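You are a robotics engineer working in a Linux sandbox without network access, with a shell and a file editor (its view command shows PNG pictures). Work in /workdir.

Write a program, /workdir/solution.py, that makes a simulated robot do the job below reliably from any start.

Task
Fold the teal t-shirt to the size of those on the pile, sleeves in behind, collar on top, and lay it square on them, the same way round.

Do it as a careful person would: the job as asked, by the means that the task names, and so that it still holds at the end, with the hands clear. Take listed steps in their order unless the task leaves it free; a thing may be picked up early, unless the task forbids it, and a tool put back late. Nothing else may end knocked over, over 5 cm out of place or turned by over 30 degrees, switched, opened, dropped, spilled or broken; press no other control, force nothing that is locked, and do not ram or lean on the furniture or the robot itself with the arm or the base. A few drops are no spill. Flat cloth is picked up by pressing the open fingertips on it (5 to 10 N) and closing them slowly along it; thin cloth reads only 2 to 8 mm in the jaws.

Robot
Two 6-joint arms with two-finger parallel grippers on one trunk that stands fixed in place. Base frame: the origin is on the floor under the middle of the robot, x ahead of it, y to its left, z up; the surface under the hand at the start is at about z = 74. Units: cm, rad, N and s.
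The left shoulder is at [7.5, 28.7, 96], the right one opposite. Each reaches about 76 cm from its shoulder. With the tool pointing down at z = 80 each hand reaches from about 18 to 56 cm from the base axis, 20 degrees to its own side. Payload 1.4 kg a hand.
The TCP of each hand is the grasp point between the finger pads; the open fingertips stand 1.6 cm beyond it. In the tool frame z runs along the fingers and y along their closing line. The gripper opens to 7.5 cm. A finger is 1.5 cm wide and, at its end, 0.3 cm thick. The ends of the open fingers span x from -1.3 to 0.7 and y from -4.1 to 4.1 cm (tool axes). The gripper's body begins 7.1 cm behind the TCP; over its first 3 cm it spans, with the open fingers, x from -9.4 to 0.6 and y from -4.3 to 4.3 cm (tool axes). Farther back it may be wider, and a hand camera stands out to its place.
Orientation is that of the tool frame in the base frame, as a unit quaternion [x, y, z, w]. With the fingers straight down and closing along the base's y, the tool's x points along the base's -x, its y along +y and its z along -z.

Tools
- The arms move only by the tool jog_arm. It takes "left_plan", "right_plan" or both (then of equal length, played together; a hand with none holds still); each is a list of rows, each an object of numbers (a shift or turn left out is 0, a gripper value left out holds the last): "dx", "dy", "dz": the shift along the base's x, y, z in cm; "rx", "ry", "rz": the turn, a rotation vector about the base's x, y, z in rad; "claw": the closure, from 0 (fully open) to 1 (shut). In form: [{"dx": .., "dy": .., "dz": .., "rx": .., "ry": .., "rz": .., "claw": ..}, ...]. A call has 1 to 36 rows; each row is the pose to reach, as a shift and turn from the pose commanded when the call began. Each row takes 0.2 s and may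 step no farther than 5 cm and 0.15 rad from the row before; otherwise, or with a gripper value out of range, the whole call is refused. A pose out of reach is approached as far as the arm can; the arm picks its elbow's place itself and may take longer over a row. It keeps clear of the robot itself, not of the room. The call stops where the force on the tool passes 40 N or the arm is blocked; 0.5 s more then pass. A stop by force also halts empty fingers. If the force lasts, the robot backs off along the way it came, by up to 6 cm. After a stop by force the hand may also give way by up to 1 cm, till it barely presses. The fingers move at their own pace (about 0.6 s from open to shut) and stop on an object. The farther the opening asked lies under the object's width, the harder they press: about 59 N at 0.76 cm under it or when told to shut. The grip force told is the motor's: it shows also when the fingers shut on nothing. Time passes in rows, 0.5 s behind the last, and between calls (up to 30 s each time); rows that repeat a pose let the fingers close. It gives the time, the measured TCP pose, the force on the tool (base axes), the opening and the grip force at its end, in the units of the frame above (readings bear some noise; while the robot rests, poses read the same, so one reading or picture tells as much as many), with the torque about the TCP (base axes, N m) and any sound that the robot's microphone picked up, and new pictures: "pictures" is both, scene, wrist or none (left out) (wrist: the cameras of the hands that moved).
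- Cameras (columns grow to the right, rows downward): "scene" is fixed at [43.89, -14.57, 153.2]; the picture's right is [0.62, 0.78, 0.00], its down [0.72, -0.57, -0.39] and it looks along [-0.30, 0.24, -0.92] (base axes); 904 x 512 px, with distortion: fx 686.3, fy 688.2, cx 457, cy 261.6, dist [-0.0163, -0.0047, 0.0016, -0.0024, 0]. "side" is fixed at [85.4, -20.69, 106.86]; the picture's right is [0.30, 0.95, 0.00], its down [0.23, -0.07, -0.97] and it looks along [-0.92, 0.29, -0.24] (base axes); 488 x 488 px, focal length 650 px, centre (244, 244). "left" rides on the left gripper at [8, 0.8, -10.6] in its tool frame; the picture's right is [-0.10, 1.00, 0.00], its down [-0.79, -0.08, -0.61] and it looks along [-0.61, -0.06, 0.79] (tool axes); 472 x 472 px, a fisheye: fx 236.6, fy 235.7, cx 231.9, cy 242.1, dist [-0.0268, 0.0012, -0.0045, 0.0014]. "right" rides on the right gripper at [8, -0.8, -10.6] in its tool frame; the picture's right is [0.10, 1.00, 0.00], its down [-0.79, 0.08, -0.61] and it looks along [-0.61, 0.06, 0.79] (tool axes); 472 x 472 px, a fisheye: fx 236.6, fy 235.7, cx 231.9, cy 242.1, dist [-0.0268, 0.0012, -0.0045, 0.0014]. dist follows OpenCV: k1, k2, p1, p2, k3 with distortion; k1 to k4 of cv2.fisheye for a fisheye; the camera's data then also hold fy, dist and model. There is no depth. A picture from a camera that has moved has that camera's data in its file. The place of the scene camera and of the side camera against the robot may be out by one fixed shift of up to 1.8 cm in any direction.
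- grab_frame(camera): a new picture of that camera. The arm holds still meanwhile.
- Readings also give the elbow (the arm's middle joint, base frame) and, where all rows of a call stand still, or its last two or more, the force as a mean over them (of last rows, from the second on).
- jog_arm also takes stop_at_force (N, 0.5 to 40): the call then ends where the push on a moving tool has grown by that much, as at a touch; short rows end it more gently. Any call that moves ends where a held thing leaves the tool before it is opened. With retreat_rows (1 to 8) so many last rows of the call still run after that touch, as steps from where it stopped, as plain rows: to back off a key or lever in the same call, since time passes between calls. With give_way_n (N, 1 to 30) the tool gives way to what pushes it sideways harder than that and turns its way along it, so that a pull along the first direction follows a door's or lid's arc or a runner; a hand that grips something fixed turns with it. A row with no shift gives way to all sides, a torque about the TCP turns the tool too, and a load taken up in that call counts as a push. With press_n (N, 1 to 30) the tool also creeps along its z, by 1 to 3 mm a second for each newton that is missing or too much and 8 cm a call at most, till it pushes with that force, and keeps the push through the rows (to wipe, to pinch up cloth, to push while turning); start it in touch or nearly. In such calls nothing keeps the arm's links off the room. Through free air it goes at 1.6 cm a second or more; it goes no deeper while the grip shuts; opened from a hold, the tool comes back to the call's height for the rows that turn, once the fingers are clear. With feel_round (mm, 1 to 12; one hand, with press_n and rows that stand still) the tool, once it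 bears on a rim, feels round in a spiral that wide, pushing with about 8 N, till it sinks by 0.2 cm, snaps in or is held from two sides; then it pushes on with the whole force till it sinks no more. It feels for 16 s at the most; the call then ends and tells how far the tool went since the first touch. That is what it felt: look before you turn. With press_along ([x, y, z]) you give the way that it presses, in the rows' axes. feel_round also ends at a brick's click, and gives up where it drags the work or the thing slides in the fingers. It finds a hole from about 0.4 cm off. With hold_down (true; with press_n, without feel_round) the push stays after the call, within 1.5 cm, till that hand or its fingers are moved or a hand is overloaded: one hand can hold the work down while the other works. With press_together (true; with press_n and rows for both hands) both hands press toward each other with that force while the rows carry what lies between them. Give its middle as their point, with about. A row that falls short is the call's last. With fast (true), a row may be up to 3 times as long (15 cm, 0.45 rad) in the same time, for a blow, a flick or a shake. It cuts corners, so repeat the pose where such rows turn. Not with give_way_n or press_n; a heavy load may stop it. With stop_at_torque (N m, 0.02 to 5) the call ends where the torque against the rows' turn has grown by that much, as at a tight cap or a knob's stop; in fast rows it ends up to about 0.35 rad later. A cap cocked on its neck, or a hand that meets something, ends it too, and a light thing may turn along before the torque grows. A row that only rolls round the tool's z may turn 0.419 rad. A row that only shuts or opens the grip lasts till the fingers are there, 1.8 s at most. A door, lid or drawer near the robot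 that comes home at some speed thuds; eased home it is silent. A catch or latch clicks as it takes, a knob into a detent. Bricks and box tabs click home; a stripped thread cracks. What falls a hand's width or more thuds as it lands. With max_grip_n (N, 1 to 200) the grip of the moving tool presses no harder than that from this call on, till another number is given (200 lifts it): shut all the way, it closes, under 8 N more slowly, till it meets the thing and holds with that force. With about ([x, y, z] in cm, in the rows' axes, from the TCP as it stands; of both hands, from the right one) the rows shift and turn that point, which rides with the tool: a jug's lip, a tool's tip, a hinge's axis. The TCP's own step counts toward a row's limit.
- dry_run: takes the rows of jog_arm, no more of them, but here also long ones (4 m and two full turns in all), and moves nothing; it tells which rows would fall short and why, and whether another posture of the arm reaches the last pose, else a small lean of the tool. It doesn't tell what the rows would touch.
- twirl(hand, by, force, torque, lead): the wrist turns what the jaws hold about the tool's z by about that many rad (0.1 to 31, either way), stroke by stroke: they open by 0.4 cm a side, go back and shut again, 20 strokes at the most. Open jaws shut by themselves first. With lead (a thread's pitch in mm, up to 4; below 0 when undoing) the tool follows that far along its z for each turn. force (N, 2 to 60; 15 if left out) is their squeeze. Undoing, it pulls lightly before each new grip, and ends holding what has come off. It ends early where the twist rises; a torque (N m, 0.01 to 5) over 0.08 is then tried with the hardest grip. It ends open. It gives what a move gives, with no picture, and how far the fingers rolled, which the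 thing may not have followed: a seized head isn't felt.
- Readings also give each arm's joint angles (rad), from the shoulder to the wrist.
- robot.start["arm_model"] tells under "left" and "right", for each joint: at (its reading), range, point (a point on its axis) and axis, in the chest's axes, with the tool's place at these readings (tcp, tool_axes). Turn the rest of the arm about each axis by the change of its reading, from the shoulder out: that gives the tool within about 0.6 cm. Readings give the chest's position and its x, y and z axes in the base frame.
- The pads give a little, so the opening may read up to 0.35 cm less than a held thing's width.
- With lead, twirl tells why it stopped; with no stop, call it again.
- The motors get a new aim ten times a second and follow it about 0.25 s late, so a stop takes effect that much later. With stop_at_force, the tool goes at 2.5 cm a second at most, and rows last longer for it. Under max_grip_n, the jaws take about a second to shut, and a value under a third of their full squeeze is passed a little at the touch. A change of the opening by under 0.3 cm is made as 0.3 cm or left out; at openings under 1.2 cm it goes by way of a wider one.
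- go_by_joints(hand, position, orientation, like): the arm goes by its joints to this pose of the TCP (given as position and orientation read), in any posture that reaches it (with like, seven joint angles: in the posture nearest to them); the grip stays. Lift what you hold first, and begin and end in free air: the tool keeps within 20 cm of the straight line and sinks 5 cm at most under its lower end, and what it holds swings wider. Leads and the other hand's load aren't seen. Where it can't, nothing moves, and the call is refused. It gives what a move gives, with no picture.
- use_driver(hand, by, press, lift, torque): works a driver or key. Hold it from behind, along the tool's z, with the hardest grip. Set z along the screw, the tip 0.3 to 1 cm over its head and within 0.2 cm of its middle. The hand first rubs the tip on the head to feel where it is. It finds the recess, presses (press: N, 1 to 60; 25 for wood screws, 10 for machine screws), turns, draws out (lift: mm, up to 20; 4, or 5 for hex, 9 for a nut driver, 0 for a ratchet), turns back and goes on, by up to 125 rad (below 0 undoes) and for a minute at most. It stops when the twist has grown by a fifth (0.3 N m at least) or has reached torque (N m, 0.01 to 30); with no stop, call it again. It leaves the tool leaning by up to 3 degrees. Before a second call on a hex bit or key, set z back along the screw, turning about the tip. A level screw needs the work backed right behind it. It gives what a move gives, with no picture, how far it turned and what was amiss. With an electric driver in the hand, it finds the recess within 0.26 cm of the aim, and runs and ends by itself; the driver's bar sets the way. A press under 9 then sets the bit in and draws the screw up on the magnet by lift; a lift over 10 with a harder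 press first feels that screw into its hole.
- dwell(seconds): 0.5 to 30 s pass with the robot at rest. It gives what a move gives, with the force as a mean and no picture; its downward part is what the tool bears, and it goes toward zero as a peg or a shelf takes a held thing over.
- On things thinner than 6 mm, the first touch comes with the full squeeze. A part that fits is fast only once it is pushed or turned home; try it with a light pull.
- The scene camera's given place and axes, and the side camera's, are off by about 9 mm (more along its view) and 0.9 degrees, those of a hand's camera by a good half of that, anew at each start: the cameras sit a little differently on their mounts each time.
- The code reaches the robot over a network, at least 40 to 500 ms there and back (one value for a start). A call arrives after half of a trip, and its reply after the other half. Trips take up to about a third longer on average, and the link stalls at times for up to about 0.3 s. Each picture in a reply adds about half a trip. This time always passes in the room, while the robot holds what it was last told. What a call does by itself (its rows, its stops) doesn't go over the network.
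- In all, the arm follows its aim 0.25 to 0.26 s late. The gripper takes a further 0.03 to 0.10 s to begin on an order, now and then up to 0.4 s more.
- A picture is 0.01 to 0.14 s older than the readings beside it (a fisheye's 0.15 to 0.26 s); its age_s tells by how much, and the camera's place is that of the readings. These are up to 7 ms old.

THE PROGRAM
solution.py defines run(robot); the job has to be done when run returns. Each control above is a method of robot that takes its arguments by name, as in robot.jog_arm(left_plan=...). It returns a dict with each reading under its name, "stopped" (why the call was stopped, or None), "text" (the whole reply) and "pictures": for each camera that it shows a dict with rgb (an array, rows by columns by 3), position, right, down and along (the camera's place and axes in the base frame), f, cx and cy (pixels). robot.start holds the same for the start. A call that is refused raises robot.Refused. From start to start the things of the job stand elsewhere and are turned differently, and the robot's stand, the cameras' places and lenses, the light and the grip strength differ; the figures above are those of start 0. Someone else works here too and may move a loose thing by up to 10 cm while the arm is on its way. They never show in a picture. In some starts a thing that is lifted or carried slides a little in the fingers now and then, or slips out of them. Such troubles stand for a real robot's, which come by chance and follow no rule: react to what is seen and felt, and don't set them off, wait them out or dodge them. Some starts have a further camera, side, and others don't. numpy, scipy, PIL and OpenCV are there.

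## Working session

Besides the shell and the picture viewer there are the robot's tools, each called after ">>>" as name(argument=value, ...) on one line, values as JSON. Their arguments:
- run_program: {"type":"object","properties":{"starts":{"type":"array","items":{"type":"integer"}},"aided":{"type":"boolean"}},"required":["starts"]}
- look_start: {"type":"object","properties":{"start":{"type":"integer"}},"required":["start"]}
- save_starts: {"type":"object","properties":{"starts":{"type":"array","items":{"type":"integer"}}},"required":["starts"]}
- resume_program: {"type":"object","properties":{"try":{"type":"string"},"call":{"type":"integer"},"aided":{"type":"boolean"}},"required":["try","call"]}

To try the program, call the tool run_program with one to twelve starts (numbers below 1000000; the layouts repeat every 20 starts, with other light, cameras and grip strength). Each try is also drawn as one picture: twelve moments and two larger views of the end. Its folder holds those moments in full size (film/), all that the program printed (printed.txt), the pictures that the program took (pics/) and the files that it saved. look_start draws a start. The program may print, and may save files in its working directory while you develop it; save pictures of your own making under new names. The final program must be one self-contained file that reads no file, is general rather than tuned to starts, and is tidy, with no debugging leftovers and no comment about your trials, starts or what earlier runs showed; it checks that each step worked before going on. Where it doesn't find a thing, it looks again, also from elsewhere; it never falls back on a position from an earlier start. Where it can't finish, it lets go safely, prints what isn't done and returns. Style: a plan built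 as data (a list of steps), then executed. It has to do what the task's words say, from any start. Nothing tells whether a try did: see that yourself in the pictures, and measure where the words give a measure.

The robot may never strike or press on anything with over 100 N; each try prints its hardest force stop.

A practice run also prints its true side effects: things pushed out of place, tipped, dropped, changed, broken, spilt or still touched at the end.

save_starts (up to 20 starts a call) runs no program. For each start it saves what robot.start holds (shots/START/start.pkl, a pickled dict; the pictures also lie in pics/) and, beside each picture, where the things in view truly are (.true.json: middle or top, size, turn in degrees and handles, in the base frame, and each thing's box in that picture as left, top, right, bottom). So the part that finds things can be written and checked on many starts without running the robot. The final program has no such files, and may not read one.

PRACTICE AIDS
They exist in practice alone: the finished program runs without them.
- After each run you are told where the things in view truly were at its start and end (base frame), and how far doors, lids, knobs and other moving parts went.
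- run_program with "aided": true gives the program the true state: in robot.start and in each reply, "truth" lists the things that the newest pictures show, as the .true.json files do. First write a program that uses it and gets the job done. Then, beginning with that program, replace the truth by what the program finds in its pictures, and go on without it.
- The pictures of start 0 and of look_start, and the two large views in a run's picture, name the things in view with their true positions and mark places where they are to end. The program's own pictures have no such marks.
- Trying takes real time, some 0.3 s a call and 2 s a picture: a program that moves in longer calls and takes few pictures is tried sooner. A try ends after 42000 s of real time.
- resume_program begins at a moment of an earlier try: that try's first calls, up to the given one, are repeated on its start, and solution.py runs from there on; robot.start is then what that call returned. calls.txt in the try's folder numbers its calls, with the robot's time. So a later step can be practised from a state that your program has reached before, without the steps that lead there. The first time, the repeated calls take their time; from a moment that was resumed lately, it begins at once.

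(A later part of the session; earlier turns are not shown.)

```bash
cd /workdir && cat src/c_arm.py src/d_shape.py
```

```text
# ------------------------------------------------------------------ arms

class Goal(NamedTuple):
    """Where the point between the fingertips is to be, and what the hand does there."""
    tip: np.ndarray
    tool: np.ndarray
    opening: float
    push: float = 0.0       # N, downward

    def moved(self, shift, **changes):
        return self._replace(tip=self.tip + shift, **changes)


def pointing(yaw, lean=0.0, heading=None):
    """The tool's axes. At yaw 0 the fingers close along y; they lean out toward the heading."""
    hinge = at(toward((yaw if heading is None else heading) - 90), 0)
    return turn_matrix(np.radians(lean) * hinge) @ turn_matrix([0, 0, np.radians(yaw)]) @ np.diag([-1.0, 1, -1])


def between(first, second, part):
    turn = turn_matrix(part * turn_vector(second.tool @ first.tool.T))
    return Goal(first.tip + part * (second.tip - first.tip), turn @ first.tool,
                second.opening, first.push + part * (second.push - first.push))


class Arm:
    """One arm: its kinematics, its joints' friction and what its camera tells of its readings' errors."""

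    JOINTS = [0, 1, 3, 4, 5, 6]
    LAG_UP = np.array([0.005, 0.021, 0.014, 0.027, 0.019, 0.02])     # rad that a joint trails its aim
    LAG_DOWN = np.array([0.005, 0.030, 0.021, 0.027, 0.019, 0.02])
    STIFFNESS = np.array([8000, 8000, 8000, 1000, 1000, 1000])       # N cm / rad
    BENT = 1.05                                                      # rad; a straighter elbow is not accurate
    OFF_JOINTS = [0, 3, 4, 5]                                        # whose readings may be off
    ERROR_SPREAD = np.radians([0.4, 3.0, 1.5, 2.5, 0.5, 0.5])        # of these, and of the camera's tilt
    DROOP = 0.04                                                     # rad that the wrist gives under a level tool

    def __init__(self, name, start):
        self.name = name
        model = {key: np.array(value, float) for key, value in start["arm_model"][name].items()}
        chest, axes = np.array(start["chest position"], float), np.array(start["chest axes"], float)
        self.zero, self.limits = model["at"][self.JOINTS], model["range"][self.JOINTS] + [0.012, -0.012]
        self.limits[2, 0] = 0.36                                     # never a straight elbow
        self.points = chest + model["point"][self.JOINTS] @ axes
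        self.axes = np.array([unit(axis) for axis in model["axis"][self.JOINTS] @ axes])
        self.home = chest + model["tcp"] @ axes, Rotation.from_matrix((model["tool_axes"] @ axes).T).as_matrix()
        self.mounts, self.tilts, self.errors, self.zeroed = [], [], np.zeros(6), np.zeros((3, 6))
        self.ahead = self.solve(Goal(at(self.points[0] + [30, 0, 0], TABLE + 10), pointing(0), 0), self.zero)[0]
        self.zeroed = self.forward(self.ahead)[2]
        self.read(start)
        self.rest()

    def read(self, reply):
        self.tcp = np.array(reply[self.name + "_position"], float)
        self.tool = Rotation.from_quat(reply[self.name + "_orientation"]).as_matrix()
        self.opening = float(reply[self.name + "_grip_width"])
        self.force = np.array(reply[self.name + "_wrist_force"], float)
        self.joints = np.array(reply[self.name + "_joint angles"], float)[self.JOINTS]

    def rest(self):
        """Take it that the arm aims at where it stands."""
        self.aim, self.lag = (self.tcp, self.tool), np.zeros(6)
        self.goal = Goal(*self.truly(self.joints)[:2], 0.0 if self.opening < 1 else self.opening)

    def forward(self, joints):
        """The TCP, the tool's axes, and how both go with each joint."""
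        turn, shift, points, axes = np.eye(3), np.zeros(3), [], []
        for point, axis, angle in zip(self.points, self.axes, joints - self.zero):
            points.append(turn @ point + shift)
            axes.append(turn @ axis)
            turn = turn @ turn_matrix(axis * angle)
            shift = points[-1] - turn @ point
        tcp = turn @ self.home[0] + shift
        return tcp, turn @ self.home[1], np.cross(axes, tcp - points).T, np.array(axes).T

    def truly(self, joints):
        """As forward, but for the fingertips and with the errors of the readings put right.

        The wrist's errors turn the tool; they also shift it, except where the arm points straight ahead.
        """
        tcp, tool, moves, turns = self.forward(joints)
        lean = tool[:2, 2] @ unit((tcp - self.points[0])[:2])
        tcp = tcp + (moves - self.zeroed)[:, 3:] @ self.errors[1:4] + moves[:, 3] * self.DROOP * lean
        tool = turn_matrix(turns[:, self.OFF_JOINTS] @ self.errors[:4]) @ tool
        return tcp + TIP * tool[:, 2], tool, moves, turns

    def solve(self, goal, joints):
        """The joint readings at which the hand is truly at the goal, and by how many cm and degrees it misses."""
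        low, high = self.limits[:, 0] + self.LAG_DOWN, self.limits[:, 1] - self.LAG_UP
        for _ in range(40):
            tip, tool, moves, turns = self.truly(joints)
            miss = np.r_[goal.tip - tip, 5 * turn_vector(goal.tool @ tool.T)]
            rates = np.vstack([moves, 5 * turns])
            step = np.linalg.solve(rates.T @ rates + 0.3 * np.eye(6), rates.T @ miss)
            rates[:, ((joints <= low) & (step < 0)) | ((joints >= high) & (step > 0))] = 0
            step = np.linalg.solve(rates.T @ rates + 0.3 * np.eye(6), rates.T @ miss)
            joints = np.clip(joints + step * min(1, 0.3 / (np.abs(step).max() + 1e-9)), low, high)
            if np.abs(step).max() < 3e-4:
                break
        return joints, np.linalg.norm(miss[:3]), np.degrees(np.linalg.norm(miss[3:]) / 5)

    def reachable(self, goal):
        joints, miss, twist = self.solve(goal, self.ahead)
        if miss > 0.2 or twist > 1.5 or joints[2] < 0.7 * self.BENT:
            raise OutOfReach(f"the {self.name} hand cannot reach {np.round(goal.tip)}")
        return goal

    def upright(self, tip, yaw, opening, lean=0):
        """A goal with level fingertips, turned and leaning no more than it takes to reach the place."""
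        out = bearing(tip - self.points[0])
        way = np.sign((out - yaw + 180) % 360 - 180)
        for more, turn in sorted(((more, turn) for more in range(0, 41 - lean, 4) for turn in range(0, 41, 10)),
                                 key=lambda pair: pair[0] + 0.8 * pair[1]):
            goal = Goal(tip, pointing(yaw + way * turn, lean + more), opening)
            joints, miss, twist = self.solve(goal, self.ahead)
            if miss < 0.2 and twist < 1.5 and joints[2] > self.BENT:
                return goal
        raise OutOfReach(f"the {self.name} hand cannot reach {np.round(tip)}")

    def leaning(self, tip, yaw, least=0, most=45, heading=None):
        """A goal for shut fingers, leaning (out from the shoulder) no more than it takes to reach the place."""
        out, joints = bearing(tip - self.points[0]) if heading is None else heading, self.ahead
        for lean in range(int(least), most + 1, 5):
            goal = Goal(tip, pointing(yaw, lean, out), 0.0)
            joints, miss, twist = self.solve(goal, joints)
            if miss < 0.2 and twist < 1.5 and joints[2] > self.BENT - lean / 130:
                return goal
        raise OutOfReach(f"the {self.name} hand cannot reach {np.round(tip)}")

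    def aims(self, goals):
        """The poses to command, so that the soft, sticking joints bring the hand through these goals.

        Also gives by how much the joints trail their aim at the end.
        """
        joints, moved, lag, result = self.joints, self.joints, self.lag, []
        for goal in goals:
            joints = self.solve(goal, joints)[0]
            going = np.abs(joints - moved) > 0.003
            lag = np.where(going, np.where(joints > moved, self.LAG_UP, -self.LAG_DOWN), lag)
            moved = np.where(going, joints, moved)
            press = -goal.push * self.forward(joints)[2][2] / self.STIFFNESS
            result.append((*self.forward(np.clip(joints + lag + press, *self.limits.T))[:2], goal.opening))
        return result, lag

    def plan(self, aims):
        """Aims as the rows of a call."""
        return [dict(zip(("dx", "dy", "dz", "rx", "ry", "rz", "claw"), map(float, (
            *(tcp - self.aim[0]), *turn_vector(tool @ self.aim[1].T), np.clip(1 - opening / OPEN, 0, 1)))))
            for tcp, tool, opening in aims]

    def view(self, picture, strict=False):
        """The picture with its true pose; it also improves what is known of the arm's errors.

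        If strict, gives None where the room's edges do not agree with the pose.
        """
        view = View(picture, self.tcp, self.tool, self.opening)
        mount = view.mount() if self.opening > 3 else None
        if mount is not None:
            self.mounts.append(mount)
        _, tool, _, turns = self.forward(self.joints)
        rates = np.c_[turns[:, self.OFF_JOINTS], tool[:, :2]]
        tilt, doubt = view.tilt(np.zeros(3), 3.5)
        if strict and len(self.tilts) > 1 and (np.abs(tilt - rates @ self.errors) > np.radians(1.6) + 2 * doubt).any():
            return None
        self.tilts.append((rates, tilt, doubt))
        design, seen, doubt = (np.concatenate(part) for part in zip(*self.tilts))
        doubt = np.radians(0.3) + 2 * doubt
        for tolerance in (99, 3, 1.5, 1.5):
            weight = doubt ** -2 / (1 + ((design @ self.errors - seen) / (tolerance * doubt)) ** 2)
            self.errors = np.linalg.solve((design.T * weight) @ design + np.diag(self.ERROR_SPREAD ** -2),
                                          (design.T * weight) @ seen)
        mount = np.median(self.mounts, 0) if self.mounts else (view.place - view.tcp) @ view.tool
        tip, true_tool = self.truly(self.joints)[:2]
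        shift = tip - TIP * true_tool[:, 2] - self.forward(self.joints)[0]
        view.put_right(shift, view.tilt(rates @ self.errors, 0.3)[0], mount)
        return view


class Hands:
    """Moves both arms along paths of goals."""

    def __init__(self, robot):
        self.robot = robot
        self.arms = {name: Arm(name, robot.start) for name in HANDS}

    def __getitem__(self, name):
        return self.arms[name]

    def in_steps(self, paths, last, step, turn):
        """The paths from these goals on, the hands in step, by about so many cm and rad at a time."""
        fine, last = {name: [] for name in paths}, dict(last)
        for goals in zip(*paths.values()):
            count = max(max(np.linalg.norm(goal.tip - last[name].tip) / step,
                            np.linalg.norm(turn_vector(goal.tool @ last[name].tool.T)) / turn, 1)
                        for name, goal in zip(paths, goals))
            count = int(np.ceil(count - 0.05))
            for name, goal in zip(paths, goals):
                fine[name] += [between(last[name], goal, (i + 1) / count) for i in range(count)]
                last[name] = goal
        return fine

    def move(self, paths, step=3.5, wait=0):
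        """Go through the goals of each path, by about `step` cm a row."""
        fine = self.in_steps(paths, {name: self[name].goal for name in paths}, step, 0.115)
        aims, lags = zip(*(self[name].aims(goals + goals[-1:] * wait) for name, goals in fine.items()))
        rows, short = [dict(zip(paths, row)) for row in zip(*aims)], 0
        while rows:
            rows = self.in_rows(rows)
            done, gap = self.jog(rows[:36])
            rows, short = rows[done:], short + (gap > 0)
            if gap > 3 or short > 5:
                raise OutOfReach("a move fell short")
        for (name, goals), lag in zip(paths.items(), lags):
            self[name].goal, self[name].lag = goals[-1], lag

    def in_rows(self, aims):
        """The rows of (TCP, tool, opening) for each hand, with no step longer than the robot takes."""
        last, rows = {name: self[name].aim for name in aims[0]}, []
        for row in aims:
            steps = {name: (tcp - last[name][0], turn_vector(tool @ last[name][1].T), opening)
                     for name, (tcp, tool, opening) in row.items()}
            count = 1 + int(max(max(np.linalg.norm(shift) / 4.95, np.linalg.norm(turn) / 0.147)
                                for shift, turn, _ in steps.values()))
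            for part in np.arange(1, count + 1) / count:
                rows.append({name: (last[name][0] + part * shift, turn_matrix(part * turn) @ last[name][1], opening)
                             for name, (shift, turn, opening) in steps.items()})
            last = row
        return rows

    def jog(self, rows):
        """One call. Gives how many rows it took, and by how many cm the last of them fell short."""
        plans = {name + "_plan": self[name].plan([row[name] for row in rows]) for name in rows[0]}
        try:
            reply = self.robot.jog_arm(**plans)
        except self.robot.Refused as refusal:
            raise Trouble(f"a move was refused: {refusal}") from refusal
        short = [(int(row), float(gap) + 0.01)
                 for row, gap in re.findall(r"\(row (\d+):.*?short by ([\d.]+) cm", reply["text"])]
        short and note("short", text=[line for line in reply["text"].splitlines() if "approached" in line])
        for name, arm in self.arms.items():
            arm.read(reply)
            if name in rows[0]:
                arm.aim = rows[-1][name][:2]
                if short or reply["stopped"]:
                    arm.rest()
        if reply["stopped"]:
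            raise Trouble(f"a move was stopped: {reply['stopped']}")
        return max(short, default=(len(rows), 0))

    def can_do(self, paths):
        """Whether the arms can go through these goals without meeting each other or the body."""
        fine = self.in_steps(paths, {name: goals[0] for name, goals in paths.items()}, 6.5, 0.4)
        aims = {name: self[name].aims(goals)[0] for name, goals in fine.items()}
        for first in range(0, min(map(len, aims.values())), 36):
            text = self.robot.dry_run(**{name + "_plan": self[name].plan(aims[name][first:first + 36])
                                         for name in paths})["text"]
            note("dry", text=text[:400])
            if "fall short" in text:
                return False
        return True

    def view(self, name):
        """A picture of that hand's camera, taken when the wrist has come to rest."""
        for strict in (True, True, False):
            view = self[name].view(self.robot.grab_frame(camera=name)["pictures"][name], strict)
            if view:
                return view
            note("retake")
            reply = self.robot.dwell(seconds=0.5)
            for arm in self.arms.values():
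                arm.read(reply)


# ------------------------------------------------------------------ shapes

class Frame(NamedTuple):
    """Flat coordinates on a garment: s runs along the angle, t to the right of it."""
    origin: np.ndarray
    angle: float

    def axes(self):
        return np.array([toward(self.angle), toward(self.angle - 90)])

    def point(self, s, t):
        return self.origin + np.array([s, t]) @ self.axes()

    def local(self, points):
        return (points - self.origin) @ self.axes().T


class Outline:
    """A patch on the map."""

    def __init__(self, contour, mask, seen):
        self.mask = cv2.drawContours(np.zeros(seen.shape, np.uint8), [contour], 0, 1, -1) > 0
        holes = cv2.findContours(np.uint8(self.mask & (mask == 0)), cv2.RETR_EXTERNAL, cv2.CHAIN_APPROX_NONE)[0]
        hole = max(holes, key=cv2.contourArea, default=np.zeros((0, 1, 2), np.int32))
        self.print = MAP_ORIGIN + hole[:, 0] / MAP_SCALE
        self.points = MAP_ORIGIN + contour[:, 0] / MAP_SCALE
        self.area = self.mask.sum() / MAP_SCALE ** 2
        self.centre = MAP_XY[self.mask].mean(0)
        cut_off = cv2.dilate(np.uint8(~seen), np.ones((5, 5)), borderValue=1)[contour[:, 0, 1], contour[:, 0, 0]] > 0
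        self.hidden = cut_off.mean()
        self.edge = self.points[~cut_off]

    @classmethod
    def all_of(cls, mask, seen):
        """The patches of the mask, the largest first."""
        mask = cv2.morphologyEx(np.uint8(mask & seen), cv2.MORPH_OPEN, np.ones((3, 3)))
        contours = cv2.findContours(mask, cv2.RETR_EXTERNAL, cv2.CHAIN_APPROX_NONE)[0]
        return [cls(contour, mask, seen) for contour in sorted(contours, key=cv2.contourArea, reverse=True)
                if cv2.contourArea(contour) > 20 * MAP_SCALE ** 2]

    def hull_sides(self):
        """The straight sides of the convex hull, as pairs of ends, anticlockwise."""
        hull = cv2.approxPolyDP(cv2.convexHull(np.float32(self.points)), 0.45, True)[:, 0].astype(float)
        return list(zip(hull, np.roll(hull, -1, 0)))

    def box(self, angle):
        """The rectangle of the outline, turned about by the angle: its middle as a frame, its length and width."""
        best = None
        for trial in angle + np.arange(-44, 45, 1.0):
            local = Frame(self.centre, trial).local(self.points)
            low, high = np.percentile(local, [4, 96], axis=0)
            misfit = np.minimum(np.abs(np.c_[local - low, local - high]).min(1), 1.5).mean()
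            if best is None or misfit < best[0]:
                best = misfit, Frame(Frame(self.centre, trial).point(*(low + high) / 2), trial), *(high - low)
        return best[1:]


def corner(local, s, t):
    """The point that lies farthest in the direction (s, t)."""
    return local[np.argmax(local @ [s, t])]


def fit_line(points, angle):
    """A frame along the line through most of the points, pointing about along the angle."""
    dx, dy, x, y = cv2.fitLine(np.float32(points), cv2.DIST_HUBER, 0.2, 0.01, 0.01)[:, 0]
    return Frame(np.array([x, y], float), angle + (bearing([dx, dy]) - angle + 90) % 180 - 90)


def free_depth(colours, seen, shirt):
    """From which x to which x the table is clear in front of the robot."""
    colours = cv2.blur(colours, (3, 3)).astype(float) + 4
    tint, light = np.log(colours[..., 0] / colours[..., 2]), colours[..., 1]
    near = cv2.dilate(np.uint8(shirt.mask), np.ones((9, 9))) > 0
    ring = (cv2.dilate(np.uint8(shirt.mask), np.ones((33, 33))) > 0) & ~near & seen
    bare = (np.abs(tint - np.median(tint[ring]) - 0.1) < 0.42) & (light > 0.3 * np.median(light[ring]))
    band = seen & (np.abs(MAP_XY[..., 1]) < 17)
    taken = ((~bare & ~near & band).sum(0) > 0.3 * band.sum(0)) | (band.sum(0) < 40)
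    xs = MAP_XY[0, :, 0]
    return (xs[taken & (xs < shirt.centre[0])].max(initial=xs[0]),
            xs[taken & (xs > shirt.centre[0])].min(initial=xs[-1]))


def find_shirt(colours, seen, farthest):
    patches = Outline.all_of(teal(colours, seen) & (MAP_XY[..., 0] < farthest + 3.5), seen)
    return patches[0] if patches and patches[0].area > 150 else None


def find_pile(colours, seen):
    """The yellow patch that is a rectangle and bears a print."""
    for patch in Outline.all_of(yellowness(colours) > 1, seen):
        if 250 < patch.area < 500 and patch.area > 0.85 * np.prod(cv2.minAreaRect(np.float32(patch.points))[1]):
            if print_on(patch, colours) is not None:
                return patch
    return None


def print_on(patch, colours):
    """The middle of the orange print on a yellow patch, or None."""
    redness = (colours[..., 0] + 1.0) / (colours[..., 1] + 1.0)
    spots = Outline.all_of(patch.mask & (redness > 1.13 * np.median(redness[patch.mask])), patch.mask)
    return spots[0].centre if spots else None


def slip_of(view, outline, spot, height):
    """By how much a hand above the spot is truly off from where it is taken to be, against the outline.

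    Also gives the share of the edges near the spot that do not agree with the outline.
    """
    colours, seen = view.from_above(height)
    edge = np.concatenate([patch.edge for patch in Outline.all_of(teal(colours, seen), seen)] + [np.zeros((0, 2))])
    edge = edge[np.linalg.norm(edge - spot[:2], axis=1) < 16][::2]
    if len(edge) < 15:
        return np.zeros(3), 1.0
    known, rays = cKDTree(np.r_[outline.points, outline.print]), (edge - view.place[:2]) / (view.place[2] - spot[2])
    weights = np.exp(-(np.linalg.norm(edge - spot[:2], axis=1) / 12) ** 2)

    def gaps(slip):
        return known.query(edge + slip[:2] + rays * slip[2])[0]

    trials = [np.array([x, y, 0.0]) for x in range(-5, 6) for y in range(-5, 6)]
    guess = min(trials, key=lambda slip: np.minimum(gaps(slip), 1.5) @ weights + 0.2 * np.linalg.norm(slip))
    slip = least_squares(lambda slip: np.r_[weights * gaps(slip), slip * [0.15, 0.15, 0.5]], guess + 0.05,
                         bounds=([-6, -6, -1.5], [6, 6, 1.5]), loss="soft_l1", f_scale=0.25).x
    return slip, float((gaps(slip) > 1.0) @ weights / weights.sum())
```

```bash
cd /workdir && cat src/e_job.py
```

```text
# ------------------------------------------------------------------ the job

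UP = np.array([0, 0, 1.0])
SIDES = {"left": -1, "right": 1}    # on which side of the shirt each hand holds it
PILE_TOP = TABLE + 4.2
PRESS = 7.0                         # N on the fingertips while they pinch
TOLERANCE = 2.5                     # of the folded shirt's size and edges against the pile's

LEFT_PARKED = Goal(np.array([33.0, 36, 93]), pointing(-30, 5), OPEN)
SHIRT_VIEWS = [Goal(np.array([30.0, -3, 101]), pointing(5, 22), OPEN),
               Goal(np.array([36.0, -7, 99]), pointing(22, 22), OPEN),
               Goal(np.array([36.0, -14, 99]), pointing(0, 22), OPEN)]
FOLDED_VIEWS = [Goal(np.array([32.0, -1, 99]), pointing(5, 13), OPEN),
                Goal(np.array([28.0, -8, 101]), pointing(0, 10), OPEN)] + SHIRT_VIEWS
PILE_VIEWS = [Goal(np.array([34.0, -37, 99]), pointing(0, 15), OPEN),
              Goal(np.array([38.0, -30, 100]), pointing(-10, 22), OPEN),
              Goal(np.array([30.0, -44, 100]), pointing(0, 14), OPEN),
              Goal(np.array([30.0, -22, 100]), pointing(0, 14), OPEN)]

# Coming down on the cloth: height, share of the press.
DESCENT = [(2.5, 0), (1.5, 0), (0.8, 0), (0.3, 0), (-0.1, 0), (-0.1, 0.33), (-0.1, 0.67), (-0.1, 1)]
# Letting go, so that the held end falls over forward: how far on, height.
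BRUSH = [(0.5, 0), (1.2, 0), (2.0, 0.2), (3.5, 0.8), (2.5, 9)]
# Laying the shirt out, for the near hem corner and the near shoulder: ahead of the near edge's place, height, lean.
LAYING = {"left": [(18.8, 24, 25), (26.8, 39.5, 50), (26.8, 39.5, 50), (24.8, 31, 40), (6.8, 16.5, 10),
                   (-3.6, 5.4, 0), (-0.45, 3.9, 0), (1.7, 1.8, 0)],
          "right": [(21.1, 23, 25), (29.1, 38.5, 50), (29.1, 38.5, 50), (27.1, 28, 40), (9.1, 11.5, 10),
                    (3.1, 3, 0), (2.4, 2, 0), (2.1, 1.6, 0)]}
FAR_FOLD = {"left": 19.8, "right": 18.4}    # how far from the near edge the hem and the sleeve are folded over
# Bringing the shoulders over: short of their place, height, share of the turning over, share of the last pose.
OVER = [(24, 17, 0.35, 0), (16.2, 17, 0.57, 0), (9.5, 11, 0.75, 0.3), (2.9, 5, 0.92, 0.8), (0, 2.8, 1, 1)]
LAND_LEAN = {"left": 20, "right": -13}
HALF_OVER, SPREAD = 2.3, 0.4
HOLD = {"left": (1.2, 2.4), "right": (1.4, 2.3)}    # where it is carried: in from the hem, in from the side
CARRY_GRIPS = [((-160, 28), (-15, 24)), ((-165, 32), (-10, 28)), ((-145, 32), (-25, 28))]    # yaw, lean
# Letting go on the pile: forward, outward, height.
SLIP_OUT = [(0, 0.5, 0), (0.2, 1.5, 0), (0.5, 2.5, 0.5), (0.5, 2.8, 9)]
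SLIP_OPEN = 3.5
AHEAD, ASIDE, SWAY, TAUT, TWIST, ROLL = 0.8, -0.3, 0, 1.2, -4.5, 4
LANDING = [(1, 0.97, 1), (0.65, 0.75, 1), (0.3, 0.5, 0.6), (0.09, 0.3, 0.2), (0.04, 0.2, 0.1)]
BACK, PITCH, HEADING = 1, 32, -65
PUSH_HEIGHT, PUSH_LEANS, PUSH_LEGS, PUSH_STEP = 0.9, [(4,), (15,)], False, 1.5


def require(condition, fault, kind=Trouble):
    if not condition:
        raise kind(fault)


def above(frame):
    """A station from which to look down on a folded shirt."""
    return Goal(at(np.clip(frame.origin - [5, 0], [28, -46], [40, -10]), 100), pointing(0, 14), OPEN)


def glide(start, end, part):
    """A frame on the arc from one frame to the other."""
    turn, chord = end.angle - start.angle, end.origin - start.origin
    way = np.linalg.norm(chord) * toward(bearing(chord) + (part - 1) * turn / 2)
    return Frame(start.origin + part * way, start.angle + part * turn)


def arch(start, end, rise):
    """Goals from one place over to the other, as high as the cloth in the hand allows."""
    return [between(start, end, part).moved(UP * rise * (1 - abs(2 * part - 1) ** 1.5))
            for part in np.linspace(0, 1, 9)[1:]]


def brushed(path, way, opening=3.5):
    """The path, and then goals that open the fingers and brush the held end over, along the way."""
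    return path + [path[-1].moved(at(far * way, high), opening=opening) for far, high in BRUSH]


def crossed(arm, tip, yaw, turned=0.0, more=0.0):
    """A goal for a hand that holds one of two corners side by side: the hands lean past each other.

    The more the corners have turned from lying along x to lying along y, the less that is needed.
    """
    out = (tip - arm.points[0])[:2]
    if arm.name == "left":
        least = more + np.interp(np.linalg.norm(out), [30, 58], [30, 48 - 10 * turned])
        return arm.leaning(tip, yaw, least, 70, min(bearing(out), -65 - 1.1 * more))
    return arm.leaning(tip, yaw, more + 28 * (1 - turned), 60, 78 + turned * (bearing(out) - 78))


class Job:
    """What is known of the scene, and the steps of the work with their checks."""

    def __init__(self, robot):
        self.hands = Hands(robot)
        for name in HANDS:
            if name in robot.start["pictures"]:
                self.hands[name].view(robot.start["pictures"][name])
        self.room = -np.inf, np.inf     # from which x to which x the table is clear
        self.seen = None                # the last map: its colours, and what of it was in sight
        self.shirt = None               # the shirt's outline
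        self.pile = self.size = None    # a frame from the pile's middle toward its collar; its length and width
        self.home = None                # that frame before the pile was slid
        self.beneath = None             # that frame in the shirt's, once the shirt hides the pile

    # -------------------------------------------------------------- looking

    def survey(self, what, find, height, stations):
        """Look from one station after another till the whole thing is in sight."""
        colours, seen = np.zeros(MAP_XY.shape[:2] + (3,), np.uint8), np.zeros(MAP_XY.shape[:2], bool)
        for station in stations:
            self.hands.move({"left": [LEFT_PARKED], "right": [station]}, step=4.5, wait=1)
            new, sight = self.hands.view("right").from_above(height)
            colours, seen = np.where(seen[..., None], colours, new), seen | sight
            found = find(colours, seen)
            if found and found.hidden < 0.01:
                break
        require(found and found.hidden < 0.1, f"the {what} is not in sight")
        self.seen = colours, seen
        return found

    def look_at_shirt(self, height, stations):
        self.shirt = self.survey("shirt", partial(find_shirt, farthest=self.room[1]), height, stations)

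    def look_at_pile(self):
        stations = ([above(self.pile)] if self.pile else []) + PILE_VIEWS
        if self.beneath:
            self.look_at_shirt(PILE_TOP + 1.5, stations)
            box = self.shirt.box(self.pile.angle)[0]
            self.pile = Frame(box.point(*self.beneath.origin), box.angle + self.beneath.angle)
        else:
            outline = self.survey("pile", find_pile, PILE_TOP - 1.2, stations)
            box, *size = outline.box(bearing(outline.centre - print_on(outline, self.seen[0])))
            self.pile, self.size = Frame(box.point(0.6, -0.15), box.angle - 1.3), np.array(size) + [1.2, 0.8]
        note("pile", pile=self.pile, size=self.size)

    def shirt_frame(self):
        """A frame along the shirt's folded near edge, from the collar toward the hem, and the outline in it."""
        s, t = Frame(self.shirt.centre, 90).local(self.shirt.points).T
        edge = fit_line(self.shirt.points[(s > s.min() + 7) & (s < s.max() - 4) & (t < 0)], 90)
        frame = Frame(edge.point(edge.local(self.shirt.points)[:, 0].min(), 0), edge.angle)
        return frame, frame.local(self.shirt.points)

    def collar_end(self):
        """A frame from the foot of the halved shirt's print, and places across it where the chest ends too soon."""
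        box = self.shirt.box(90)[0]
        frame = Frame(box.point(box.local(self.shirt.print)[:, 0].min(), 0), box.angle)
        s, t = frame.local(self.shirt.points).T
        places = np.linspace(-7, 7, 8)
        ends = np.array([s[np.abs(t - place) < 0.8].max(initial=0) for place in places])
        note("collar", ends=ends)
        return frame, places[ends < 13.6]

    # -------------------------------------------------------------- handling

    def first_possible(self, plan, choices, pinching=True):
        """The paths of the first choice that the arms can follow."""
        for choice in choices:
            try:
                paths = plan(*choice)
            except OutOfReach:
                note("unreachable", choice=choice)
                continue
            if self.hands.can_do({name: [path[0].moved(6 * UP), path[0]._replace(push=PRESS)] * pinching + path
                                  for name, path in paths.items()}):
                note("chosen", choice=choice)
                return paths
        raise OutOfReach("the arms cannot get there together")

    def aim_at(self, grips, height):
        """Look at these places on the shirt from close above. Gives the shift that puts each hand right."""
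        self.hands.move({name: [goal.moved(6 * UP)] for name, goal in grips.items()}, step=4.5, wait=1)
        shifts = {}
        for name, goal in grips.items():
            slip, doubt = slip_of(self.hands.view(name), self.shirt, goal.tip, height)
            note("slip", name=name, slip=slip, doubt=doubt, goal=goal)
            require(doubt < 0.55 and np.linalg.norm(slip[:2]) < 3.5, "the shirt is not where it was seen")
            shifts[name] = at(-slip, 0)
        return shifts

    def pinch(self, grips):
        """Press the open fingertips on the cloth and shut them."""
        self.hands.move({name: [goal.moved(z * UP, push=part * PRESS) for z, part in DESCENT]
                         for name, goal in grips.items()}, step=2.0)
        for _ in range(4):
            light = [name for name in grips if self.hands[name].force[2] < PRESS]
            if light:
                self.hands.move({name: [self.hands[name].goal.moved(-0.4 * UP)] for name in light})
        self.hands.move({name: [self.hands[name].goal._replace(opening=0.0)] for name in grips}, wait=1)
        note("held", widths={name: self.hands[name].opening for name in grips})
        require(all(self.hands[name].opening > 0.07 for name in grips), "the fingers shut on nothing")

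    def handle(self, paths, height, legs):
        """Pinch the cloth at the first goal of each path, and follow the rest in legs of (goals, cm a row).

        The last leg lets go. If the cloth slips or a hand is stopped before, what is still held is laid down:
        where it was, or, in the last leg but one, where it was to go.
        """
        shifts = self.aim_at({name: path[0] for name, path in paths.items()}, height)
        paths = {name: [goal.moved(shifts[name]) for goal in path] for name, path in paths.items()}
        self.pinch({name: path[0] for name, path in paths.items()})
        done = 1
        for left_over, (count, step) in zip(range(len(legs) - 1, -1, -1), legs):
            try:
                self.hands.move({name: path[done:done + count] for name, path in paths.items()}, step)
            except Trouble:
                if left_over == 1:
                    self.hands.move({name: path[done + count - 1:] for name, path in paths.items()})
                elif left_over:
                    self.hands.move({name: path[done - 1:0:-1] + [path[0].moved(2 * UP, opening=0.0)]
                                     for name, path in paths.items()})
                raise
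            done += count

    def clear_hands(self):
        """Open the hands where they are, and lift them."""
        goals = {name: self.hands[name].goal for name in HANDS}
        goals = {name: goal._replace(opening=max(goal.opening, 3.5), push=0.0) for name, goal in goals.items()}
        with suppress(Trouble):
            self.hands.move({name: [goal, goal, goal.moved(UP * max(TABLE + 15 - goal.tip[2], 0))]
                             for name, goal in goals.items()})

    def push_pile(self, end):
        """Push the pile's side with the flat of the right hand's fingers, till its frame is there."""
        arm, start, turn = self.hands["right"], self.pile, end.angle - self.pile.angle
        along, across = Frame(start.origin, start.angle + turn / 2).local(end.origin)
        side, half = -np.sign(across), self.size[1] / 2
        s = np.clip(side * (half * along / across + 90 * np.radians(turn) / abs(across)), -6.2, 6.2)

        def goal(lean, part, gap, z):
            frame = glide(start, end, part)
            tip, out = at(frame.point(s, side * (half + 0.6 + gap)), TABLE + z), frame.angle - 90 * side
            for forward in np.radians(np.arange(0, 41, 2)):
                tool = turn_matrix(forward * at(frame.axes()[1], 0)) @ pointing(out, lean, out + 180)
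                opening = 0.8 / max(np.sin(forward), 0.8 / OPEN)    # both fingers have to stay low
                with suppress(OutOfReach):
                    return arm.reachable(Goal(tip + UP * np.sin(forward) * opening / 2, tool, opening))
            raise OutOfReach("the right hand cannot reach the pile's side")

        stages = [(0, 3, 10), (0, 3, 1.9), (0, 1.5, 1.4)]
        stages += [(part, 0, PUSH_HEIGHT) for part in np.linspace(0, 1, 2 + int(abs(across) / 3))]
        stages += [(1, 2.5, 1.8), (1, 3, 11)]
        path = self.first_possible(lambda lean: {"right": [goal(lean, *stage) for stage in stages]},
                                   PUSH_LEANS, pinching=False)["right"]
        self.home = self.home or start
        note("push", start=start, end=end, s=s, openings=[goal.opening for goal in path])
        self.hands.move({"right": path[:2]}, step=4)
        for leg in [path[2:4]] + [[goal] for goal in path[4:-2]] + [path[-2:]] if PUSH_LEGS else [path[2:]]:
            self.hands.move({"right": leg}, step=PUSH_STEP)
        self.pile = end

    def slide_pile(self, misfit):
        """Push the pile sideways along arcs, as long as that makes the misfit of its frame much less."""
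        for _ in range(3):
            self.look_at_pile()
            origin, angle = self.pile
            ends = [(abs(far) + 0.2 * abs(turn) + 0.3 * abs(drift),
                     Frame(origin + far * toward(angle + turn / 2 + 90 + drift), angle + turn))
                    for far in range(-28, 29) for drift in range(-10, 11, 5) for turn in range(-60, 61, 4)
                    if abs(far) > 1 and abs(9.5 * np.tan(np.radians(drift)) + 90 * np.radians(turn) / abs(far)) < 9]
            end = min(ends, key=lambda end: end[0] + 8 * misfit(end[1]))[1]
            note("handy", now=self.pile, bad=misfit(self.pile), end=end, then=misfit(end))
            if misfit(self.pile) < misfit(end) + 1.5:
                return
            self.push_pile(end)
        self.look_at_pile()

    # -------------------------------------------------------------- the steps and their checks

    def find_things(self):
        self.look_at_pile()
        self.look_at_shirt(TABLE + 1, SHIRT_VIEWS)
        self.room = free_depth(*self.seen, self.shirt)
        self.hands.view("left")

    def check_found(self):
        require(self.pile and self.shirt, "the shirt or the pile is not in sight")

    def lay_out(self):
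        """Lift the shirt by its near shoulder and hem corner; lay it flat, with the near side folded in."""
        first, second = max(self.shirt.hull_sides(), key=lambda side: np.linalg.norm(side[1] - side[0]))
        on_fold = np.abs(Frame(first, bearing(second - first)).local(self.shirt.points)[:, 1]) < 0.8
        fold = fit_line(self.shirt.points[on_fold], 90)
        local = fold.local(self.shirt.points)
        hem = corner(local[local[:, 0] > local[:, 0].max() - 8], 1, 1)
        require(np.ptp(local[:, 0]) > 36 and hem[1] < 21, "the shirt's near hem corner does not show")
        grips = {"left": (hem - [2.3, 0.6], fold.angle - 185, 4.5),
                 "right": ((local[:, 0].min() + 1.3, 2.3), fold.angle + 2, 5.0)}

        near = np.clip(min(28, self.room[1] - 35), max(26.7, self.room[0] + 3.7), 32)
        pile_side = max(self.pile.point(s * self.size[0] / 2, -self.size[1] / 2)[1] for s in (-1, 1))
        shoulder = np.clip(pile_side + 5.5, -14, -10.5)
        note("place", near=near, shoulder=shoulder, room=self.room)
        paths = {}
        for name, y, way in (("left", shoulder + 38.3, toward(0)), ("right", shoulder, 0.7 * toward(180))):
            spot, yaw, opening = grips[name]
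            grip = self.hands[name].upright(at(fold.point(*spot), TABLE + 0.2), yaw, opening)
            paths[name] = brushed([grip, grip.moved(7 * UP, opening=0.0)] + [
                Goal(np.array([near + x, y, TABLE + z]), pointing(90 * SIDES[name], lean, 0), 0.0)
                for x, z, lean in LAYING[name]], way)
        self.handle(paths, TABLE + 1, [(4, 4.5), (5, 3.5), (5, 3)])

    def check_laid_out(self):
        self.look_at_shirt(TABLE + 0.5, SHIRT_VIEWS)
        s, t = self.shirt_frame()[1].T
        note("laid", length=s.max(), width=t[s > 26].max(initial=0), sleeve=t[s < 24].max(), area=self.shirt.area)
        require(38 < s.max() < 48 and 22 < t[s > 26].max() < 32 and self.shirt.area > 950, "the shirt is not flat")

    def fold_far_side(self):
        """Fold in the far hem corner and the far sleeve, or the one of them that is still out."""
        frame, local = self.shirt_frame()
        hem = corner(local[local[:, 0] > local[:, 0].max() - 12], 1, 1) - [2.0, 0.6]
        cuff = corner(local[local[:, 0] < 24], -0.2, 1) + [1.0, -1.0]
        cuff[1] -= np.clip(frame.point(*cuff)[0] + 3.5 - self.room[1], 0, 6)
        note("flat", frame=frame, hem=hem, cuff=cuff)
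        paths = {}
        for name, (s, t), yaw, last in (("left", hem, -180, -180), ("right", cuff, -18, 0)):
            span = max(t - 1.5 - FAR_FOLD[name], 3.5)
            if t > self.size[1] + 1.5:
                grip = self.hands[name].upright(at(frame.point(s, t), TABLE + 0.2), frame.angle + yaw, 4.5)
                end = Goal(at(frame.point(s, t - 2 * span - 0.2), TABLE + 2.2),
                           pointing(frame.angle + last, 25, frame.angle - 90), 0.0)
                paths[name] = brushed([grip] + arch(grip, end, 0.8 * span), toward(frame.angle + 90))
        require(paths, "there is no corner to fold the far side by")
        self.handle(paths, TABLE + 0.5, [(8, 3), (5, 3)])

    def check_strip(self):
        self.look_at_shirt(TABLE + 0.8, FOLDED_VIEWS)
        s, t = self.shirt_frame()[1].T
        note("strip", length=s.max(), widths=[t[np.abs(s - place) < 2].max(initial=0) for place in (7, 15, 23, 31, 39)])
        require(38 < s.max() < 48, "the shirt is rucked up")
        require(t.max() < self.size[1] + 3, "the far side sticks out")

    def fold_in_half(self):
        """Take both shoulders, draw the shirt to the middle of the table and fold the chest over onto the hem."""
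        frame, local = self.shirt_frame()
        s, t = local.T
        require(s.max() > 38, "the shirt does not lie at its full length")
        spots = {name: corner(local[s < 8], -0.6, side) + [0.6, -0.8 * side] for name, side in SIDES.items()}
        first = np.mean([spot[0] for spot in spots.values()])
        hem = np.median(s[(s > s.max() - 4) & (t > 2) & (t < 16)])
        drag = np.clip(frame.point(hem, 9)[1] - 8, 8, 22)
        land = hem - drag + HALF_OVER - first
        note("half", frame=frame, spots=spots, hem=hem, drag=drag, land=land)
        stages = [(first - 0.5, 5, 0, 0), (first - drag + 6, 15, 0, 0)]
        stages += [(land - short, z, over, last) for short, z, over, last in OVER]

        def plan(outward, *hands):
            paths = {}
            for name, (yaw, lean), spread in zip(HANDS, hands, (0, SPREAD)):
                arm, (s, t), yaw = self.hands[name], spots[name], yaw + frame.angle - 90
                path = [arm.upright(at(frame.point(s, t), TABLE + 0.3), yaw, 3.6, lean)]
                for along, z, over, last in stages:
                    place = frame.point(along + (1 - 2 * over) * (s - first), t + (1 - last) * outward + last * spread)
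                    path.append(crossed(arm, at(place, TABLE + z), yaw, more=last * LAND_LEAN[name]))
                paths[name] = brushed(path, toward(frame.angle), 3.0)
            return paths

        choices = [(outward, *hands) for outward in (0, 2, 4) for hands in (((-70, 20), (72, 24)), ((-85, 28), (80, 20)))]
        self.handle(self.first_possible(plan, choices), TABLE + 0.8, [(2, 3), (2, 3), (3, 3), (5, 3)])

    def check_halved(self):
        self.look_at_shirt(TABLE + 1.5, FOLDED_VIEWS)
        _, length, width = self.shirt.box(90)
        note("halved", length=length, width=width)
        require(17 < length < 28 and width < 26 and len(self.shirt.print) > 40, "the chest does not lie on the hem")

    def smooth_collar(self):
        """Where the collar has stayed folded back, stroke it forward."""
        frame, short = self.collar_end()
        if len(short) > 1:
            t = np.clip(short.mean(), -3.5, 3.5)
            path = [self.hands["right"].upright(at(frame.point(s, t), TABLE + z), frame.angle - 10, 7.0, 35)
                    for s, z in ((0, 11), (0.5, 4.5), (2, 3), (9, 3), (15, 2.7), (18, 3), (18.5, 12))]
            for leg in (path[:3], path[3:4], path[4:]):
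                self.hands.move({"right": leg}, step=2.5)
            self.check_halved()

    def check_collar(self):
        require(len(self.collar_end()[1]) <= 1, "the collar is folded back")

    def unhandiness(self, pile):
        """By how many cm a pile with this frame lies too far, too near or too close to the shirt to lay it there."""
        length, width = self.size
        nearest = min(pile.point(s * length / 2, t * width / 2)[0] for s in (-1, 1) for t in (-1, 1))
        front, back = (np.linalg.norm(pile.point(s, 2 - width / 2) - self.hands["left"].points[0, :2])
                       for s in (length / 2 - 2, -length / 2))
        gap = (-pile.local(self.shirt.points[::4])[:, 1]).min() - width / 2
        return np.maximum([front - 64, back - 59, max(26, self.room[0] + 1) - nearest, 2 - gap], 0) @ [1, 0.5, 0.7, 2]

    def bring_pile_near(self):
        """The left hand cannot reach across to most places of the pile: slide the pile toward it."""
        self.slide_pile(self.unhandiness)

    def check_pile_near(self):
        require(self.unhandiness(self.pile) < 6, "the pile is out of the left hand's reach")

    def carry_over(self):
        """Pinch all layers below both shoulders, lift the folded shirt and draw it onto the pile."""
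        box, length, _ = self.shirt.box(90)
        local, whole, spots = box.local(self.shirt.points), max(length, 21), {}
        for name, side in SIDES.items():
            s = 25.25 - 0.35 * whole - length / 2 - HOLD[name][0]
            edge = np.median(local[(np.abs(local[:, 0] - s + 1) < 1.5) & (side * local[:, 1] > 5), 1])
            spots[name] = np.array([s, edge - side * HOLD[name][1]])
        s = np.mean([spot[0] for spot in spots.values()])
        hang = s + length / 2
        start = Frame(box.point(s, 0), box.angle)
        place = Frame(self.pile.point(hang - whole / 2 + AHEAD, ASIDE), self.pile.angle + TWIST)
        note("carry", box=box, length=length, width=_, spots=spots, pile=self.pile)

        # The hands' middle, their height, the share of the turn to the pile's way round, how far the shirt hangs.
        lifted, hung = start.point(-0.6 * hang, 0), place.point(-BACK - hang, SWAY)
        stages = [(start.point(-0.5, 0), TABLE + 6, 0, 0), (start.point(-0.3 * hang, 0), TABLE + 0.75 * hang, 0, 0.3),
                  (lifted, TABLE + hang + 3, 0.1, 0.6)]
        stages += [(lifted + part * (hung - lifted), PILE_TOP + hang + 2.5, turn, 1)
                   for part, turn in ((0.3, 0.45), (0.65, 0.85), (1, 1))]
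        stages += [(place.origin + part * (hung - place.origin), PILE_TOP + high * hang, 1, hangs)
                   for part, high, hangs in LANDING] + [(place.origin, PILE_TOP + 2, 1, 0)]

        def plan(*hands):
            paths = {}
            for (name, side), (yaw, lean) in zip(SIDES.items(), hands):
                arm, (ahead, t) = self.hands[name], spots[name] - [s, 0]
                opening = 2 * HOLD[name][1] + 1.4
                path = [arm.upright(at(start.point(ahead, t), TABLE + 0.6), start.angle + yaw, opening, lean)]
                roll = turn_matrix(np.radians(ROLL) * side * at(start.axes()[0], 0))
                path[0] = path[0]._replace(tool=roll @ path[0].tool)
                for middle, z, turn, hangs in stages:
                    frame = Frame(middle, start.angle + turn * (place.angle - start.angle))
                    tip = at(frame.point(ahead * (1 - hangs), t + side * (TAUT + 0.5 * hangs)), z + ahead * hangs)
                    if name == "right" and turn == 1:
                        path.append(arm.leaning(tip, frame.angle + yaw, PITCH + (13 - PITCH) * hangs, 60, frame.angle))
                    elif turn == 1 and HEADING != -65:
                        path.append(arm.leaning(tip, frame.angle + yaw, 38, 70, HEADING + (-65 - HEADING) * hangs))
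                    else:
                        path.append(crossed(arm, tip, frame.angle + yaw, turn ** 2))
                paths[name] = path + [path[-1].moved(at(np.array([on, side * out]) @ place.axes(), z), opening=SLIP_OPEN)
                                      for on, out, z in SLIP_OUT]
            return paths

        self.handle(self.first_possible(plan, CARRY_GRIPS), TABLE + 1.5, [(3, 3), (3, 3), (3, 3), (3, 3), (4, 3)])

    def check_on_pile(self):
        self.look_at_shirt(PILE_TOP + 1.5, [above(self.pile)] + PILE_VIEWS)
        box, *size = self.shirt.box(self.pile.angle)
        if np.linalg.norm(box.origin - self.pile.origin) > 15:
            self.check_halved()
            self.look_at_pile()
            raise Trouble("the shirt still lies on the table")
        self.beneath = Frame(box.local(self.pile.origin), self.pile.angle - box.angle)
        excess = size - self.size
        note("placed", beneath=self.beneath, excess=excess)
        require(np.abs(excess).max() < TOLERANCE, "the shirt is not folded to the pile's size", PastMending)
        require((np.abs(self.beneath.origin) + np.abs(excess) / 2).max() < TOLERANCE and abs(self.beneath.angle) < 12,
                "the shirt does not lie square on the pile", PastMending)

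    def displacement(self, pile):
        """By how many cm a pile with this frame is out of its place, 10 degrees counting as 1."""
        return np.linalg.norm(pile.origin - self.home.origin) + abs(pile.angle - self.home.angle) / 10

    def put_pile_back(self):
        if self.home:
            self.slide_pile(self.displacement)

    def check_pile_back(self):
        self.home and note("back", off=self.pile.local(self.home.origin), turn=self.home.angle - self.pile.angle)
        require(not self.home or np.linalg.norm(self.pile.origin - self.home.origin) < 4.5
                and abs(self.pile.angle - self.home.angle) < 25, "the pile is not back in its place")


# ------------------------------------------------------------------ the plan

class Step(NamedTuple):
    what: str
    do: Callable
    check: Callable
    anyway: bool = False    # done also after an earlier step has failed


PLAN = [
    Step("find the shirt and the pile", Job.find_things, Job.check_found),
    Step("lay the shirt out, its near side folded in", Job.lay_out, Job.check_laid_out),
    Step("fold the far side in", Job.fold_far_side, Job.check_strip),
    Step("fold the shirt in half", Job.fold_in_half, Job.check_halved),
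    Step("smooth the collar", Job.smooth_collar, Job.check_collar),
    Step("slide the pile into reach of both hands", Job.bring_pile_near, Job.check_pile_near),
    Step("lay the shirt square on the pile", Job.carry_over, Job.check_on_pile),
    Step("slide the pile back to its place", Job.put_pile_back, Job.check_pile_back, anyway=True),
]


def fault_in(action, job):
    """Do it. If it goes wrong, free the hands and give the reason."""
    try:
        action(job)
    except (Trouble, ValueError, IndexError, cv2.error) as trouble:
        note("trouble", text=traceback.format_exc()[-700:])
        job.clear_hands()
        return trouble if isinstance(trouble, Trouble) else Trouble("the shirt's outline cannot be made out")
    return None


def attempt(step, job):
    """Do the step till its check passes, three times at most. Gives what is then still amiss, or None."""
    for _ in range(3):
        mishap = fault_in(step.do, job)
        if mishap:
            print(f"While trying to {step.what}: {mishap}.")
        fault = fault_in(step.check, job)
        if not fault or isinstance(fault, PastMending):
            break
    return fault


def run(robot):
    job, undone = Job(robot), []
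    for step in PLAN:
        fault = attempt(step, job) if step.anyway or not undone else "an earlier step failed"
        if fault:
            undone.append(f"Not done: {step.what} ({fault}).")
    print("\n".join(undone) or "The shirt lies folded on the pile.")
```

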